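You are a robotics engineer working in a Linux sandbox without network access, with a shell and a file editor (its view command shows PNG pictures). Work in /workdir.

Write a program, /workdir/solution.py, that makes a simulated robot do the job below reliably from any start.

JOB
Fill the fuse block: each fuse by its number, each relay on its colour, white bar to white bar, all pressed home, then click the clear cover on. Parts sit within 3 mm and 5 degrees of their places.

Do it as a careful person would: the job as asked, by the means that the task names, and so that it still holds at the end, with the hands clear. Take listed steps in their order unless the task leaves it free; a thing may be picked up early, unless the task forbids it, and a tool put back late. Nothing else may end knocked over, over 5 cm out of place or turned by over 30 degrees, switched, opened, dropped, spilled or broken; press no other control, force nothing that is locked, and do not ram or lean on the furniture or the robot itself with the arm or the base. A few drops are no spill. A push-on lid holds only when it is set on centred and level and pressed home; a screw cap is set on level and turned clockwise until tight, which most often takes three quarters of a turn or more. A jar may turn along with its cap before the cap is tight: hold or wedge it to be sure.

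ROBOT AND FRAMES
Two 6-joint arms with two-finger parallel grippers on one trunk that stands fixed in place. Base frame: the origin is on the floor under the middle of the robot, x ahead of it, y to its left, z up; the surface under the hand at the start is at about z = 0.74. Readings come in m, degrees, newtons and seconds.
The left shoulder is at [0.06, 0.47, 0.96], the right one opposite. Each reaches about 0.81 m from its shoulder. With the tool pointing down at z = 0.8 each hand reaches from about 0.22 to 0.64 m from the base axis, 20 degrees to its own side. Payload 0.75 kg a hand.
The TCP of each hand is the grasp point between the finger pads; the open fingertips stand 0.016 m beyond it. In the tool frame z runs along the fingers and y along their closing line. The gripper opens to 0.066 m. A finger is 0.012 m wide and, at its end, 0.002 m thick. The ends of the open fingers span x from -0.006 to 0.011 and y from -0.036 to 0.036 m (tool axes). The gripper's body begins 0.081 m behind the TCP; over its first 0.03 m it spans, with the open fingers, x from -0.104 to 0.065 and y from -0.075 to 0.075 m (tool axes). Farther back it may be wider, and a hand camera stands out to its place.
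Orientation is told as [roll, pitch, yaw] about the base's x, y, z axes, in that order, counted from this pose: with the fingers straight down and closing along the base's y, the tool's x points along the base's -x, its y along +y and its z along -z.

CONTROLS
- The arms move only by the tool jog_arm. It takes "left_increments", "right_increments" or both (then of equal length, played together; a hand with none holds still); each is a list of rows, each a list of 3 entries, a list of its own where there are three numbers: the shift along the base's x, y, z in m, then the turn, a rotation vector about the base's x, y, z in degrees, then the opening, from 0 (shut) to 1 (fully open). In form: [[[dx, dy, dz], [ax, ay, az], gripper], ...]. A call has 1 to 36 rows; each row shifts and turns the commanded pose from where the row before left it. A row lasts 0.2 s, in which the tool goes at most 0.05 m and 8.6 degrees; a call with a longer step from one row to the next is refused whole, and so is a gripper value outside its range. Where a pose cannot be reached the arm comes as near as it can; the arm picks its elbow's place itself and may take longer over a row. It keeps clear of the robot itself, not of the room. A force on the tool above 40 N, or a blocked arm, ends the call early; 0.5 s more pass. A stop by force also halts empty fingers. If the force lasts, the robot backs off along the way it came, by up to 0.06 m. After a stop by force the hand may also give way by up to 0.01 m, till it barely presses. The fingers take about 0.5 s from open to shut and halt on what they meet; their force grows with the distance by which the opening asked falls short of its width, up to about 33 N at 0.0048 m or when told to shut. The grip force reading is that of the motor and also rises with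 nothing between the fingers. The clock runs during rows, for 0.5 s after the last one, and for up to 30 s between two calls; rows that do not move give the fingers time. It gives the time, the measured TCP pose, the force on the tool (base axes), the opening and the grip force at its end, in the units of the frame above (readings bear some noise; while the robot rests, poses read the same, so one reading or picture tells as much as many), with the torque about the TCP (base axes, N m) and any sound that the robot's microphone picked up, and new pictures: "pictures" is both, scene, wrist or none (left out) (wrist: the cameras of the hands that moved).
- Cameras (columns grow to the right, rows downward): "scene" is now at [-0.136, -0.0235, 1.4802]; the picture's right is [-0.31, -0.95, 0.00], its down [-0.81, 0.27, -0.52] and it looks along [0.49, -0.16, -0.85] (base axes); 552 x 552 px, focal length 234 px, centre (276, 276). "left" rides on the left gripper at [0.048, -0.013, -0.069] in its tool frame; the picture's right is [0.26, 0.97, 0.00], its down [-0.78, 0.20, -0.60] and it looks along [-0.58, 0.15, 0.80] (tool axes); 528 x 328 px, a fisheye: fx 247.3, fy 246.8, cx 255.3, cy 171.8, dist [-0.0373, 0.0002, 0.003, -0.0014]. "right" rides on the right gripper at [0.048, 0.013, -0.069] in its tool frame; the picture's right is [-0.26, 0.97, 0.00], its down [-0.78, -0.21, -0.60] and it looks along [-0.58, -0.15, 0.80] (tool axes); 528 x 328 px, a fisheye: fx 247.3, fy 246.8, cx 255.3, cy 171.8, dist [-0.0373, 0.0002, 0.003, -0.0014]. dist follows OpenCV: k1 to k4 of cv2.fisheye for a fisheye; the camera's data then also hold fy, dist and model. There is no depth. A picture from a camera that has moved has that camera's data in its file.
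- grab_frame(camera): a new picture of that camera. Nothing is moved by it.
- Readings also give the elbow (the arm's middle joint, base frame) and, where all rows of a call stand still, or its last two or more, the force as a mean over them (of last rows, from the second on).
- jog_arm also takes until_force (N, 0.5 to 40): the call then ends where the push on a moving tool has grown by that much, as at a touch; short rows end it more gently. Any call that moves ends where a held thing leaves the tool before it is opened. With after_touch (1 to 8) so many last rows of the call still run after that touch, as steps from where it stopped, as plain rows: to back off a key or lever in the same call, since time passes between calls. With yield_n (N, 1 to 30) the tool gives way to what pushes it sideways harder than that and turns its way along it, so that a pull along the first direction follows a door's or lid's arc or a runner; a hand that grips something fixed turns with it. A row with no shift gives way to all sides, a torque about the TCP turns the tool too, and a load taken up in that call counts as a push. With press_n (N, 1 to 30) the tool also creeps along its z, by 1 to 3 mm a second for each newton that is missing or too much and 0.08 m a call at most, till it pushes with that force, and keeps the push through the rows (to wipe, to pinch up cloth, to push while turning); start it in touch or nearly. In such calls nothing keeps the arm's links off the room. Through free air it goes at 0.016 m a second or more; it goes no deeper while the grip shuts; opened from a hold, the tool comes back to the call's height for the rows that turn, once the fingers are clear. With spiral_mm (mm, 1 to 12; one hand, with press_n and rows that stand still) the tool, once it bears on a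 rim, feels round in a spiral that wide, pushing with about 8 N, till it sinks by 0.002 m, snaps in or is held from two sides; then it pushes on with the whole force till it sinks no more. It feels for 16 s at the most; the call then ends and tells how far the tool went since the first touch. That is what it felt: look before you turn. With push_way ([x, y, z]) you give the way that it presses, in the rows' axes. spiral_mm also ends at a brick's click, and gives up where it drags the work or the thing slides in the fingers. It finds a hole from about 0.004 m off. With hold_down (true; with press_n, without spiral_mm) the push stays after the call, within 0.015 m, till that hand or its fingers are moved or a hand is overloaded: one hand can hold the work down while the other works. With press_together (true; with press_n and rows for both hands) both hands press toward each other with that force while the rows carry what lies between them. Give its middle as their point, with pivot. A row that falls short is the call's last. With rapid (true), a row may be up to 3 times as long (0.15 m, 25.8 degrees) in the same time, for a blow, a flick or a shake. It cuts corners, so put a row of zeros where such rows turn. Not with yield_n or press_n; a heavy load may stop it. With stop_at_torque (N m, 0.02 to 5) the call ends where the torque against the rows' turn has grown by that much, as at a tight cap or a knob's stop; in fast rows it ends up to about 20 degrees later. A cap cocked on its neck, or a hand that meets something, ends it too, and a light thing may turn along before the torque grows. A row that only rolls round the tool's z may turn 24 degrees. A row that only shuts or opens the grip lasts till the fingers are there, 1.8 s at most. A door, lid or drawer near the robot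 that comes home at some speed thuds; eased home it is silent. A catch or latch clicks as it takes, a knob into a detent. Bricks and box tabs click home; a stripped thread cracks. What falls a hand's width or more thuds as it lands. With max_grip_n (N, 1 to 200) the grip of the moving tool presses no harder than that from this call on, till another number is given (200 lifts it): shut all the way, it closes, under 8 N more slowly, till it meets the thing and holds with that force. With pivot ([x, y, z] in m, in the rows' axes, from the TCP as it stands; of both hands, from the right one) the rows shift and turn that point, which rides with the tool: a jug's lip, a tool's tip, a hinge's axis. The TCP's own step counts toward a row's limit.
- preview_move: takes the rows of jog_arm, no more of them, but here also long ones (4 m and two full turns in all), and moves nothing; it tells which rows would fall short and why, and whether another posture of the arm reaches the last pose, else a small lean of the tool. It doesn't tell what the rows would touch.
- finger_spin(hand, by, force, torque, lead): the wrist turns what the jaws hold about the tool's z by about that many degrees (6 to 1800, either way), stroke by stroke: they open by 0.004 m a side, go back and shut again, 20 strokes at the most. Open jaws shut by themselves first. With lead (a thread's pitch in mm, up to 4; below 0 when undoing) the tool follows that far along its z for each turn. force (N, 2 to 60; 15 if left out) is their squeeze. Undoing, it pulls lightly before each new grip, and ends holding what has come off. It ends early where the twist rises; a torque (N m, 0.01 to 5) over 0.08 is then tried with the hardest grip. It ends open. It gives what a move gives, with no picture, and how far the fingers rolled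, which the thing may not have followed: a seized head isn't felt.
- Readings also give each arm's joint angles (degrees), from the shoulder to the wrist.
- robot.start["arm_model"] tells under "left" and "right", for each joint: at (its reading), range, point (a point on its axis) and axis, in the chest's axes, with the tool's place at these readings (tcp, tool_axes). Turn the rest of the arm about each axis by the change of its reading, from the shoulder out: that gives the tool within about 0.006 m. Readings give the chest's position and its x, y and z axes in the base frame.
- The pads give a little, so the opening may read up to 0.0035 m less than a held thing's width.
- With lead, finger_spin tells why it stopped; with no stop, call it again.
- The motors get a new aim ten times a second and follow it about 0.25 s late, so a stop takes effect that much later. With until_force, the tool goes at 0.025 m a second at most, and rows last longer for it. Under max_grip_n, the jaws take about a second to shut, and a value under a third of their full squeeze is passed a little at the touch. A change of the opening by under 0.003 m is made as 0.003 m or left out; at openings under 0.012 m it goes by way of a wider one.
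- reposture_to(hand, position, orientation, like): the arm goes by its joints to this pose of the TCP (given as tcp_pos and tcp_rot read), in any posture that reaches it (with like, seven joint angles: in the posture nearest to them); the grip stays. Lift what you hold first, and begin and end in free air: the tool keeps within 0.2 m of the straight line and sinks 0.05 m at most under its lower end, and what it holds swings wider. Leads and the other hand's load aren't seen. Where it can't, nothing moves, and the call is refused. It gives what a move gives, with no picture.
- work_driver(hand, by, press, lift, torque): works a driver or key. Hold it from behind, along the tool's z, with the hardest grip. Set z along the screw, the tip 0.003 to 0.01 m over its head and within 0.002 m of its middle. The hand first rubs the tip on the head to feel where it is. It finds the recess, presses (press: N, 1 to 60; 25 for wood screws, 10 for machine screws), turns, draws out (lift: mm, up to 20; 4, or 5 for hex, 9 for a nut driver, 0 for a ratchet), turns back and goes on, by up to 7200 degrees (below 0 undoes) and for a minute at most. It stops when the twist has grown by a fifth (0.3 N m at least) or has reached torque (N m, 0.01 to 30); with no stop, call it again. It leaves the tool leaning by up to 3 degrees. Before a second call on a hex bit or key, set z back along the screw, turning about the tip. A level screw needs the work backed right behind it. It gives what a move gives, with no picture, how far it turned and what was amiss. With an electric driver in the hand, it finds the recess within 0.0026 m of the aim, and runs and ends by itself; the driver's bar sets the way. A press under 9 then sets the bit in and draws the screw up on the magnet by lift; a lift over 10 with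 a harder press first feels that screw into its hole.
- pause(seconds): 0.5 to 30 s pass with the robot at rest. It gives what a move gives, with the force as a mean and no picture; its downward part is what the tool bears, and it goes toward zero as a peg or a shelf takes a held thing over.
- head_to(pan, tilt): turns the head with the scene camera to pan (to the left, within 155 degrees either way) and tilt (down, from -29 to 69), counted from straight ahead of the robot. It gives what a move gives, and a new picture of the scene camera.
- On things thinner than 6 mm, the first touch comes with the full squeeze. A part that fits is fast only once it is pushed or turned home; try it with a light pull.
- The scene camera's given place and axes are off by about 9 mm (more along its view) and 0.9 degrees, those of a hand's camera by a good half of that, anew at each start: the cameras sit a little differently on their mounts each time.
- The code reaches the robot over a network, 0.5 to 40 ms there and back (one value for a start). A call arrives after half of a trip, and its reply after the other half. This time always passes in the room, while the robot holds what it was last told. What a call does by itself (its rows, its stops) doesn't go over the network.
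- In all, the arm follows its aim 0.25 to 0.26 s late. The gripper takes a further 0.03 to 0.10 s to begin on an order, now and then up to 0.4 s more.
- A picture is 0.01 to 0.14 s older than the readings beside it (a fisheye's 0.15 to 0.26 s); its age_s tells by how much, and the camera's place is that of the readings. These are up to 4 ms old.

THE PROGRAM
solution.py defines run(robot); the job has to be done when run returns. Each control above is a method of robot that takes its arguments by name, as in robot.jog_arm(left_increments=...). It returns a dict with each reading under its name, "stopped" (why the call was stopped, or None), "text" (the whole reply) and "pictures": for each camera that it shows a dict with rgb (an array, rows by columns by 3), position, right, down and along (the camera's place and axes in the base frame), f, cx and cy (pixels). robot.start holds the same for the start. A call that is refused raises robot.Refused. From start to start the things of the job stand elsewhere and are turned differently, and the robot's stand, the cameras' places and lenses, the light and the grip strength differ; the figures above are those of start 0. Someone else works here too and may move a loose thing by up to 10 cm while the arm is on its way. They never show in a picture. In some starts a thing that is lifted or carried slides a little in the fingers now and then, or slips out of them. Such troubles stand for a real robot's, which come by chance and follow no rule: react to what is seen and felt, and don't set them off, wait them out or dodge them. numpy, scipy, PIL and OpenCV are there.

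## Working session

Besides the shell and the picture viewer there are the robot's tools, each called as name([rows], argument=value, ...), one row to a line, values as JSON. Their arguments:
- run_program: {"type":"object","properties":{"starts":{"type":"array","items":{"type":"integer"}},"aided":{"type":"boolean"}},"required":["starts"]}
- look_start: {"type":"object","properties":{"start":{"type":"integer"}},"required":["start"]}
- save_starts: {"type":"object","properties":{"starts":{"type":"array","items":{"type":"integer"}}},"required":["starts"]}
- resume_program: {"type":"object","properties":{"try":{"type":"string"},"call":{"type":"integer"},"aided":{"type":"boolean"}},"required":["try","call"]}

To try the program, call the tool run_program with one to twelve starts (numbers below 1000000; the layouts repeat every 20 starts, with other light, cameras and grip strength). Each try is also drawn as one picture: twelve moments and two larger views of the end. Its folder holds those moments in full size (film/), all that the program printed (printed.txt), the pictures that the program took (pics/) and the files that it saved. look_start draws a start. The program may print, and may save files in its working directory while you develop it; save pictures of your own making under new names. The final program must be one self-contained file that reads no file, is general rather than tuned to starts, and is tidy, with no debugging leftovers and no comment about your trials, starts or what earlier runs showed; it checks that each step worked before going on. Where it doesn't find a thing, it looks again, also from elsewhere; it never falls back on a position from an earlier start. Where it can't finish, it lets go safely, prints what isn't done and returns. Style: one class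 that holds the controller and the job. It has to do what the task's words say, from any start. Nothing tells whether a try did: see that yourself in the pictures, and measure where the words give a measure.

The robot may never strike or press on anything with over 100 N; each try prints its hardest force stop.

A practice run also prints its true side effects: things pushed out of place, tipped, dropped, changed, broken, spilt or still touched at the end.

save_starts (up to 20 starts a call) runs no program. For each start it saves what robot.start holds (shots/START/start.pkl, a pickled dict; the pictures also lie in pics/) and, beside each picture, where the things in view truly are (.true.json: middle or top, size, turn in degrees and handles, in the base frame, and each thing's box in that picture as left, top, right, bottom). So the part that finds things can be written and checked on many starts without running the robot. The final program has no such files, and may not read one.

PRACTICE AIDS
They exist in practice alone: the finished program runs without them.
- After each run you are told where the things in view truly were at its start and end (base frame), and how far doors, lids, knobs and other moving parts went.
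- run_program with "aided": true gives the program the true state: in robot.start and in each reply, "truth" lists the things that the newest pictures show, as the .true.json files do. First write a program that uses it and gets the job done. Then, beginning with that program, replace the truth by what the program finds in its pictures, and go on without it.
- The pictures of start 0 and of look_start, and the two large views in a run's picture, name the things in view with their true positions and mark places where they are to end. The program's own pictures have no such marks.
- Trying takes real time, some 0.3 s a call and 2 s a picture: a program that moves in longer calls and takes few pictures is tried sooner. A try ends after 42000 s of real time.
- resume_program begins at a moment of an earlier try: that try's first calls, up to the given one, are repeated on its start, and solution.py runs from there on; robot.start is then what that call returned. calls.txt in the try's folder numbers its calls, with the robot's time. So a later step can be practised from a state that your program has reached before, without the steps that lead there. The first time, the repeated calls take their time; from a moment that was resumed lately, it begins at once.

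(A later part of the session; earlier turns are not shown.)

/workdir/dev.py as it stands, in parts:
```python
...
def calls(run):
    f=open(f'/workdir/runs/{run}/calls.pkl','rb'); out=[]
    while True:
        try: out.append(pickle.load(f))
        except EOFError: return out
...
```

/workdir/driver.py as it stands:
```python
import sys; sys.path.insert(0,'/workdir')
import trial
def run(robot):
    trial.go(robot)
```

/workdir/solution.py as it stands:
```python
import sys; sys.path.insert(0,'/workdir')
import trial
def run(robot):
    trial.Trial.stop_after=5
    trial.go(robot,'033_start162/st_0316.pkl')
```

```bash
cd /workdir && python3 -c "
import dev
c=dev.calls('033_start164')
for k in list(range(627,633))+list(range(652,656)):
    n,kw,r=c[k]; print(k+1,n,len(kw.get('left_increments',[])),round(kw['left_increments'][-1][2]*66,1),r['left_grip_width'],r['left_gripper_force'],r['left_contact_force'],r['left_tcp_pos'])
"; sed -n 1,90p src/2_things.py
```

```text
628 jog_arm 1 40.8 0.0409 0.2 [-3.5, 3.0, 3.4] [0.4256, 0.013, 0.788]
629 jog_arm 1 40.8 0.0409 0.1 [-8.3, 10.6, 2.6] [0.4226, 0.0142, 0.7811]
630 jog_arm 1 40.8 0.0409 0.1 [-2.4, 2.9, 0.6] [0.4244, 0.0118, 0.7779]
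631 jog_arm 1 0.0 0.0301 33.7 [-2.6, 2.4, 2.2] [0.4248, 0.0103, 0.7783]
632 jog_arm 1 40.8 0.0412 0.1 [0.8, -0.7, -0.2] [0.4248, 0.0103, 0.7784]
633 jog_arm 5 40.8 0.0412 0.1 [9.8, -11.5, -3.5] [0.4238, 0.0234, 0.8266]
653 jog_arm 1 40.8 0.0409 0.0 [-8.0, 10.1, 1.3] [0.4224, 0.0113, 0.7816]
654 jog_arm 1 40.8 0.0409 0.0 [-8.8, 9.8, 3.9] [0.4233, 0.0106, 0.7769]
655 jog_arm 1 0.0 0.0298 32.7 [-5.1, 5.6, 3.7] [0.4238, 0.0102, 0.7773]
656 jog_arm 1 40.8 0.0409 0.1 [-2.9, 2.1, 2.9] [0.4249, 0.0091, 0.7783]
# --------------------------------------------------------------------------------------------------------- the things

# The board's frame lies in the middle of its top, x along it away from the racks, y toward the relay rack.
BOARD_SEARCH = pose(spin(Z * -90 * DEG), (.35, -.15, .752))  # the middle of the square in which it is looked for
BLOCK_HEIGHT, COVER_HEIGHT = .034, .048
TABLE = box((-900, -125, -60), (360, 600, -12))
BOARD = box((-344.2, -98.9, -20), (344.2, 98.9, 0))
RACKS = [box((-328.1, -70.7, -5), (-141.3, -26, 13.5)), box((-333.4, 24.1, -5), (-132.8, 68.2, 13.5))]
BEYOND = box((-900, 150, -20), (400, 600, 105))  # the cluttered bench behind the board, best kept out of
BASIN_ABOUT, BASIN_RADIUS = np.array([-.407, .307, .091]), .143  # the rim of the scrap basin, the one tall thing there
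BASIN_EDGES = edge_set([(BASIN_RADIUS * out, np.cross(Z, out), unit(out + Z), unit(out + Z), 0)
                        for turn in range(0, 360, 4) for out in [spin(Z * turn * DEG) @ X]])
RACK_PLACES = {'fuse': [(-156.5 - 31 * i, -48.4) for i in range(6)], 'relay': [(-158 - 50 * i, 46) for i in range(4)]}
BLUE_ON_WOOD, BOARD_TINT = np.array([-.75, .1, .65]), np.array([-.14, 0, .03])  # logarithms of red, green and blue
BOARD_EDGES = edge_set(border(0, 0, *BOARD.half[:2] * 2 / MM, 6, BLUE_ON_WOOD)
                       + wire(box((-328.1, -70.7, 0), (-141.3, -26, 13.5)), 5 * MM, -BLUE_ON_WOOD)
                       + wire(box((-333.4, 24.1, 0), (-132.8, 68.2, 13.5)), 5 * MM, -BLUE_ON_WOOD))

# The block's frame lies in the middle of its top, x along the rows, y from the fuses toward the relays.
BLOCK = [box((-110, -68, -34), (110, 54, -27)), box((-95, -47, -34), (95, 47, -12)), box((-90, -42, -34), (90, 42, 0))]
SOCKETS = [('fuse', -75 + 30 * i, -19) for i in range(6)] + [('relay', 45 * i - 67.5, 22.7) for i in range(4)]
LABELS, LABEL_LEVEL = [(x, -57.5, 26, 15.5) for kind, x, _ in SOCKETS if kind == 'fuse'], -25.8
MARKS = {'fuse': {'green': (60, 150, 70), 'yellow': (225, 190, 50), 'red': (205, 65, 60), 'blue': (65, 105, 195),
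                  'orange': (235, 135, 65)},
         'relay': {'blue': (65, 105, 195), 'grey': (190, 185, 178), 'green': (60, 150, 70), 'brown': (165, 100, 62)}}
BLOCK_GREY, SLOT_BLACK, BAR_WHITE = (105, 103, 100), (25, 23, 22), (235, 235, 220)

# The cover's frame lies in the middle of its roof.
COVER = [box((-93.5, -45.5, -48), (93.5, 45.5, 0)), box((-30, -7, 0), (30, 7, 16))]
COVER_SEAT = .034  # the roof's height over the block's top
COVER_SECTION = np.array([-45.5, 45.5, -7 + 16j, 7 + 16j, -7, 7, -45.5 - 48j, 45.5 - 48j]) * MM  # its corners, y + iz
COVER_EDGES = edge_set(wire(COVER[0], 6 * MM) + wire(COVER[1], 4 * MM))

PAINT = {'green': [(46, 118, 44), (56, 116, 64)], 'blue': [(42, 80, 138), (60, 82, 124)], 'yellow': [(205, 162, 34)],
         'red': [(205, 52, 34)], 'orange': [(205, 107, 32)], 'grey': [(212, 196, 172)], 'brown': [(156, 95, 56)],
         'brass': [(118, 79, 30)]}
GROUND = [(150, 106, 61)] * 7 + [(110, 72, 38)] + [(100, 113, 115)] * 4 + [(92, 88, 80)] * 2 + [(60, 52, 42)]


def part_shape(size, pins, pin_width, pin_length):
    """A part's body and its flat pins, each at (x, y) and wide along an axis; in millimetres."""
    half, rows = np.array(size) / 2, []
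    for x, y, wide in pins:
        root, side = np.array([x, y, -half[2]]), wide * pin_width / 2
        rows += [((root + s * side - t * pin_length * Z) * MM, Z, s * wide, s * wide, 0)
                 for s in (-1, 1) for t in (.3, .55, .8)]
        rows += [((root + s * side - pin_length * Z) * MM, wide, -Z, -Z, 0) for s in (-.6, .6)]
    body, pin_edges = box(-half, half), edge_set(rows)
    spread = np.abs(pin_edges.at).max(0) / MM + [.5, .5, 0]
    return Record(half=body.half, pins=pins, pin_width=pin_width, pin_length=pin_length * MM, pin_edges=pin_edges,
                  boxes=[body, box(-spread, [*spread[:2], -half[2]])], outline=edge_set(wire(body, 7 * MM)),
                  edges=edge_set(wire(body, 4.5 * MM)), points=np.vstack([CORNERS * body.half, pin_edges.at]))


SHAPE = {'fuse': part_shape((8.4, 29, 21.4), [(0, 8.12, Y), (0, -8.12, Y)], 8, 12.7),
         'relay': part_shape((27.8, 27.8, 25), [(0, 8.33, X), (8.6, 0, Y), (-8.6, 0, Y), (0, -7.89, Y)], 6.3, 12)}
QUARTER_TURNS = np.array([pose(spin(Z * turn * DEG)) for turn in range(0, 360, 90)])


def socket_marks(kind, x, y):
    """The coloured stripes or frame round a socket, as rectangles with the sides that show."""
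    if kind == 'fuse':
        return [(x + s * 5.8, y, 2.36, 30.2, (X, -X, Y, -Y)) for s in (-1, 1)]
    return [(x + s * 17, y, 5.3, 29, (X, -X, -Y)) for s in (-1, 1)] + [(x, y + 17.1, 28.7, 4.9, (-Y,))]


def block_pattern(colours):
    """The rectangles on the block's top with their colours; marks whose colour is None are left out."""
    out = []
    for (kind, x, y), colour in zip(SOCKETS, colours):
        for dx, dy, wide in SHAPE[kind].pins:
            size = 2.3 + np.abs(wide[:2]) * (SHAPE[kind].pin_width - .6)
            out.append((x + dx, y + dy, *size, (X, -X, Y, -Y), SLOT_BLACK))
        if kind == 'relay':
            out.append((x, y - 16.7, 23.6, 5, (X, -X, Y, -Y), BAR_WHITE))
        if colour is not None:
            out += [(*mark, colour) for mark in socket_marks(kind, x, y)]
    return out


def block_edges(colours):
    """The edges on the block's top, and those of the fuses' numbered labels on its foot."""
    rows = [row for *place, sides, colour in block_pattern(colours)
            for row in border(*place, 3.5, np.log(np.add(colour, 15) / np.add(BLOCK_GREY, 15)), sides)]
    for label, colour in zip(LABELS, colours):
        if colour is not None:
            rows += border(*label, 3.5, np.log(np.add(colour, 15) / np.add(BAR_WHITE, 15)), z=LABEL_LEVEL)
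    return edge_set(rows)
```

```bash
cd /workdir && cat src/4_parts.py
```

```text
# ------------------------------------------------------------------------------------------------------ fitting bodies

def stiffness(ups, sideways, upward, tilt, yaw):
    """How firmly bodies keep to their poses, from the upward way in each one's frame and spreads in mm and degrees."""
    up, out = ups[:, :, None] * ups[:, None], np.zeros((len(ups), 6, 6))
    out[:, :3, :3] = (np.eye(3) - up) / (sideways * MM) ** 2 + up / (upward * MM) ** 2
    out[:, 3:, 3:] = (np.eye(3) - up) / (tilt * DEG) ** 2 + up / (yaw * DEG) ** 2
    return out


def fit(views, R, p, firm, reaches, measure):
    """Moves each pose (R, p) till its edges lie where measure finds them in the views; gives poses and scores."""
    total = np.zeros((len(R), 6, 1))
    for reach in reaches:
        H, b, score, count = firm.copy(), -firm @ total, np.zeros(len(R)), 5
        for view in views:
            moves, offset, weight, merit, seen = measure(view, R, p, reach)
            weighed = (moves * weight[..., None]).transpose(0, 2, 1)
            H, b = H + weighed @ moves, b + weighed @ offset[..., None]
            near = (.18 / length(p - view.eye[:3, 3])) ** 2
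            score, count = score + near * merit.sum(1), count + near * seen.sum(1)
        step = np.linalg.solve(H, b)
        total += step
        R, p = R @ Rotation.from_rotvec(step[:, 3:, 0]).as_matrix(), p + (R @ step[:, :3])[..., 0]
    return R, p, score / count


def by_outline(part, screens):
    """A measure for fit: where the part's paint ends."""
    def measure(view, R, p, reach):
        lines = across(view, R, p, SHAPE[part.kind].outline, np.linspace(-.9, .9, 8) * reach, screens)
        paint, seen = likeness(view, part.colour, lines.pixels), (lines.faces == 1) * lines.seen.min(-1)
        if part.kind == 'relay':
            paint = np.maximum(paint, .6 * likeness(view, 'grey', lines.pixels) * (np.arange(8) < 5))
        filled = np.maximum.accumulate(paint[..., ::-1], -1).mean(-1) + np.minimum.accumulate(paint, -1).mean(-1)
        weight = np.clip(paint[..., :3].max(-1) - paint[..., 5:].min(-1), 0, 1) + .025 * reach
        merit = paint[..., :3].mean(-1) - paint[..., 5:].mean(-1)
        return lines.moves, 1.25 * (filled - 1) * reach, seen * weight / 2, seen * merit, seen
    return measure


def by_edges(edges, colour, screens):
    """A measure for fit: where the picture changes most, favouring places that have the paint on their inner side."""
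    def measure(view, R, p, reach):
        offsets = np.arange(-reach - 1.5, reach + 1.51, .5)
        lines = across(view, R, p, edges, offsets, screens)
        strength, seen = slopes(view, lines.pixels, 4), (lines.faces > 0) * lines.seen.min(-1)
        if colour:
            paint = likeness(view, colour, lines.pixels)
            inner, outer = paint[..., :-4], paint[..., 4:]
            strength *= .35 + .65 * np.where(lines.faces[..., None] == 1, np.clip(inner - outer + .4, 0, 1),
                                             np.maximum(inner, outer))
        top, offset = peak_of(strength, offsets[2:-2], reach + .5)
        weight = seen * np.minimum(top / .14, 1) / (1 + (offset / (.55 * reach)) ** 2) ** 2
        return lines.moves, offset, weight, weight, seen
    return measure


def pin_score(views, part, R, p, screens):
    """How well edges, and for a relay brass, show where the pins would be."""
    shape, score, count = SHAPE[part.kind], 0, 0
    for view in views:
        lines = across(view, R, p, shape.pin_edges, np.linspace(-2, 2, 9), screens)
        seen = lines.seen[..., 4] * ~behind(shape.pin_edges.at, shape.pin_edges.at - lines.ray, shape.half + 1.5 * MM)
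        near = (.18 / length(p - view.eye[:3, 3])) ** 2
        merit = np.minimum(slopes(view, lines.pixels, 3).max(-1) / .2, 1) - .5
        if part.kind == 'relay':
            merit += .7 * (likeness(view, 'brass', lines.pixels[:, :, :4]).max(-1) - .35)
        score, count = score + near * (seen * merit).mean(1), count + near
    return score / count


def bar_score(views, R, p, screens=()):
    """How clearly a relay's top steps from pale to dark where the inner edge of its white bar would be."""
    strips, score, count = lattice(np.linspace(-9, 9, 7), np.arange(-11.25, -3, 1.5), [12.5])[:, :, 0] * MM, 0, 1
    for view in views:
        ray, points = view.eye[:3, 3] - p, strips @ R.transpose(0, 2, 1)[:, None] + p[:, None, None]
        pixels, facing = sight(view, points), np.clip(((unit(ray) * R[:, :, 2]).sum(1) - .35) * 4, 0, 1)
        seen = (sample(view.clear, pixels) * ~hidden(points, view.eye[:3, 3], screens)).mean((1, 2))
        pale, weight = np.log(sample(view.rgb, pixels).mean(-1) + 10), (.18 / length(ray)) ** 2 * facing * seen ** 4
        steps = np.minimum(pale[..., :2], pale[..., 1:3]) - np.maximum(pale[..., 3:5], pale[..., 4:])
        step = np.percentile(steps, 20, axis=1).max(1)
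        score, count = score + weight * (np.clip(step / .2, -.3, 1) - .25), count + weight
    return score / count


def bar_evidence(views, T):
    """For each quarter turn of a relay's pose, how well its white bar shows where it then belongs."""
    ways = T @ QUARTER_TURNS
    return sum(bar_score([view], ways[:, :3, :3], ways[:, :3, 3]) for view in views)


def spill(views, part, T):
    """How much the views agree that the paint goes on beside a part, as it does on a larger thing."""
    sides = np.array([side for side in (X, -X, Y, -Y, Z, -Z) if abs(T[2, :3] @ side) < .6])
    points = carry(T, sides * (SHAPE[part.kind].half + 8 * MM))
    paint = [np.where(sample(v.clear, sight(v, points)), likeness(v, part.colour, sight(v, points)), 1) for v in views]
    return np.min(paint, 0).max()


def best_views(views, point, most):
    """The nearest views that show a point well, from directions that differ."""
    around = point + CORNERS * 15 * MM
    gain = np.array([(sample(v.clear, sight(v, around)) * ~hidden(around, v.eye[:3, 3], [BASE_PLATE])).mean() ** 3
                     / length(point - v.eye[:3, 3]) ** 2 for v in views])
    ways, chosen = unit(np.array([v.eye[:3, 3] - point for v in views])), []
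    while len(chosen) < most and gain.max() > 3:
        k = gain.argmax()
        chosen.append(views[k])
        gain *= 1 - .6 * np.clip(ways @ ways[k], 0, 1) ** 20
        gain[k] = 0
    return chosen


def painted_spots(views, grid, colours):
    """For each colour, the points of a grid at which the views agree on a small patch of it, best first."""
    totals, count = {colour: 0 for colour in colours}, .2
    for view in views:
        pixels = sight(view, grid)
        weight = sample(view.clear, pixels) * ~hidden(grid, view.eye[:3, 3], [BASE_PLATE])
        weight = weight / (length(grid - view.eye[:3, 3]) / .2) ** 3
        count = count + weight
        for colour in colours:
            totals[colour] = totals[colour] + weight * likeness(view, colour, pixels)
    spots = {}
    for colour, total in totals.items():
        fill = (total / count) ** 2
        score = ndimage.gaussian_filter(fill, (1.2, 1.2, 0)) - ndimage.uniform_filter(fill, (15, 15, 1))
        best = score.max(2)
        peaks = np.argwhere((best == ndimage.maximum_filter(best, 7)) & (best > .06))
        spots[colour] = [grid[i, j, score[i, j].argmax()] for i, j in sorted(peaks, key=lambda ij: -best[tuple(ij)])]
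    return spots


def sharpen(views, part, R, p, firm, screens):
    """Fits nearly right poses of a part to its edges; gives them with their scores."""
    R, p, sharp = fit(views, R, p, firm, (3, 2.5, 2, 1.5, 1.5), by_edges(SHAPE[part.kind].edges, part.colour, screens))
    return R, p, .6 * sharp + .6 * fit(views, R, p, firm, (3.5,), by_outline(part, screens))[2]


def refit(views, part, T, axis, spreads, screens, wide=False):
    """A part's pose near T and its score; the spreads are those of stiffness, with an axis in place of upward.

    A wide search also sets out from places all round T.
    """
    steps = lattice(*[(-1, 0, 1)] * 3).reshape(-1, 3)
    steps = steps[wide & np.isin(np.abs(steps).sum(1), (1, 2))] * 3.5 * MM
    R = np.array([spin(axis * turn * spreads[3] * DEG) @ T[:3, :3] for turn in [0, 0, -2, 2] + [0] * len(steps)])
    p, ray = carry(T, np.vstack([np.zeros((4, 3)), steps])), (T[:3, 3] - views[0].eye[:3, 3]) @ R
    firm = stiffness(axis @ R, *spreads)
    flat = firm + stiffness(unit(ray), 100, .2, .5, 100)
    reach = 3 * spreads[0] * MM * views[0].focal[0] / length(ray[0]) + 3
    R[1:4], p[1:4], _ = fit(views, R[1:4], p[1:4], flat[1:4], np.geomspace(reach, 4, 5), by_outline(part, screens))
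    R, p, score = sharpen(views, part, R, p, firm, screens)
    k = np.argmax(score + np.r_[.09, .04, 0, 0, [.02] * len(steps)])
    return pose(R[k], p[k]), score[k]


def fit_part(views, part, point, board, solids):
    """The likeliest pose of a part near a point, with its score and its lead over other ways to point its pins."""
    shape, relay, floor = SHAPE[part.kind], part.kind == 'relay', moved(board, [TABLE, BOARD])
    near = [b for b in solids if gap(point, [b]) < .06] + [BASE_PLATE]
    outline = by_outline(part, near)

    def sharpened(R, p, firm, bonus):
        R, p, score = sharpen(views, part, R, p, firm, near)
        return R, p, score + bonus

    found = []
    for x, y in RACK_PLACES[part.kind]:
        T = board @ shift([x * MM, y * MM, .0135 + shape.half[2]])
        if length(T[:3, 3] - point) < .02:
            found.append(sharpened(T[None, :3, :3], T[None, :3, 3], stiffness(Z[None], .5, .2, .2, 1), .1))
    level = [(0, 0)] if relay else [(0, 0), (0, 90), (90, 0)]
    leaning = [(45, 0), (0, 45)] if relay else [(0, 45), (0, -45), (45, 90), (-45, 90)]
    for tilts, spread, bonus in ((level, .3, .04), (level + leaning, 40, 0)):
        R = np.array([spin(Z * yaw * DEG) @ spin(X * a * DEG) @ spin(Y * b * DEG) for a, b in tilts
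                      for yaw in (range(0, 90, 18 if bonus else 30) if relay else range(0, 180, 30))])
        firm = stiffness(R[:, 2], 20, 10, spread, 60)
        R, p, score = fit(views, R, np.tile(point, (len(R), 1)), firm, (12, 10, 8, 6, 5), outline)
        R, p = (a[np.argsort(-score)[:3]] for a in (R, p))
        if relay:
            R = (R[:, None] @ [np.eye(3), spin(X * 90 * DEG), spin(Y * 90 * DEG)]).reshape(-1, 3, 3)
            p = p.repeat(3, 0)
        firm = stiffness(R[:, 2], 10, 10, spread, 30)
        found.append(sharpened(*fit(views, R, p, firm, (5, 4, 3), outline)[:2], firm, bonus))
    R, p, score = map(np.concatenate, zip(*found))
    turns = [spin(Z * a * DEG) @ spin(X * b * DEG) for b in (0, 180) for a in range(0, 360, 90 if relay else 360)]
    R, p, score = (R[:, None] @ turns).reshape(-1, 3, 3), p.repeat(len(turns), 0), score.repeat(len(turns))
    body, pins = (e.at @ R.transpose(0, 2, 1) + p[:, None] for e in (shape.edges, shape.pin_edges))
    rest = np.minimum(gap(body, floor + near).min(1), gap(pins, floor).min(1))
    score = score - np.clip(30 * np.abs(rest) - .06, 0, .3) - .3 * (R[:, 2, 2] < -.8) * (gap(body, floor).min(1) > .008)
    score = score + .7 * pin_score(views, part, R, p, near) + (.35 * bar_score(views, R, p, near) if relay else 0)
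    k = score.argmax()
    settle = rest[k] if np.abs(R[k, 2]).max() > np.cos(2 * DEG) and abs(rest[k]) < 3 * MM else 0
    T = pose(R[k], p[k] - settle * Z)
    lead = score[k] - score[R[:, :, 2] @ R[k, :, 2] < .7].max()
    return T, score[k] - (.4 * spill(views, part, T) if T[2, 2] < .99 else 0), lead


# -------------------------------------------------------------------------------------------------------------- grasps

MOST_LEAN = 36 * DEG  # of the tool from upright, so that the gripper's body stays off the table


def grasp_list(kind):
    """Ways to take a part: the tool's pose in the part's frame, slanted about the closing line and rolled across it.

    A grasp from the top serves the right hand to insert the part; one from the side serves the left to hand it over.
    A fuse that lies hemmed in can also be pinched between its top and the end of a pin.
    """
    shape, out = SHAPE[kind], []
    lines = [(s * axis, -Z, np.zeros(3), 0) for axis in (X, Y) for s in (-1, 1)]
    if kind == 'fuse':
        lines += [(s * Z, X, y * MM * Y - shape.pin_length / 2 * Z, 3) for s in (-1, 1) for _, y, _ in shape.pins]
    for closing, straight, middle, cost in lines:
        size = np.ptp(shape.points @ closing)
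        for slant, roll, deep in lattice(range(-175, 181, 5), (0, -15, 15), (3, 0, -3, -6)).reshape(-1, 3):
            approach = spin(closing * slant * DEG) @ straight
            bite, skew = shape.half @ np.abs(approach) + deep * MM, size / 2 * abs(roll) * DEG
            if cost and (deep < 3 or abs(approach[0]) < .9) or bite - skew < 7 * MM or approach[2] == -1 and deep > 0:
                continue
            tool = gripping(approach, closing, middle + approach * deep * MM)
            serves = 'right' if approach[2] == -1 else 'left' if tool[2, 0] > .9999 and size > .02 else None
            out.append(Record(tool=pose(spin(tool[:3, 0] * roll * DEG)) @ tool, size=size, serves=serves, roll=roll,
                              bite=bite + skew, cost=cost + abs(roll) / 5 + max(0, 13 - (bite - skew) / MM) / 2))
    return out


GRASPS = {kind: grasp_list(kind) for kind in SHAPE}
DIRECT_GRASPS = {(kind, hand): [g for g in GRASPS[kind] if g.serves == hand] for kind in SHAPE for hand in SIDE}


def between_pads(hold, points):
    """A thing's pose in the tool frame once the pads have squared and centred it."""
    axis = hold[:3, np.abs(hold[1, :3]).argmax()]
    axis = axis * np.sign(axis[1])
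    T = pose(spin(unit(np.cross(axis, Y)) * angle(axis, Y)) @ hold[:3, :3], hold[:3, 3])
    return shift(-Y * (carry(T, points)[:, 1].min() + carry(T, points)[:, 1].max()) / 2) @ T


def topples(kind, hold, anyhow=False):
    """For a part in the hand: each turn about its z that makes x a face to lie on, and how far it falls to lie so."""
    for turn in QUARTER_TURNS[::1 if kind == 'relay' else 2]:
        fall = max(0, angle((hold @ turn)[:3, 0], Z) - MOST_LEAN)
        if fall < (90 if anyhow else 27 if kind == 'relay' else 58) * DEG:
            yield turn, fall
```

```bash
cd /workdir && cp driver.py solution.py && cp -r src src_v6 && python3 -c "import job"
```

```text
(no output)
```

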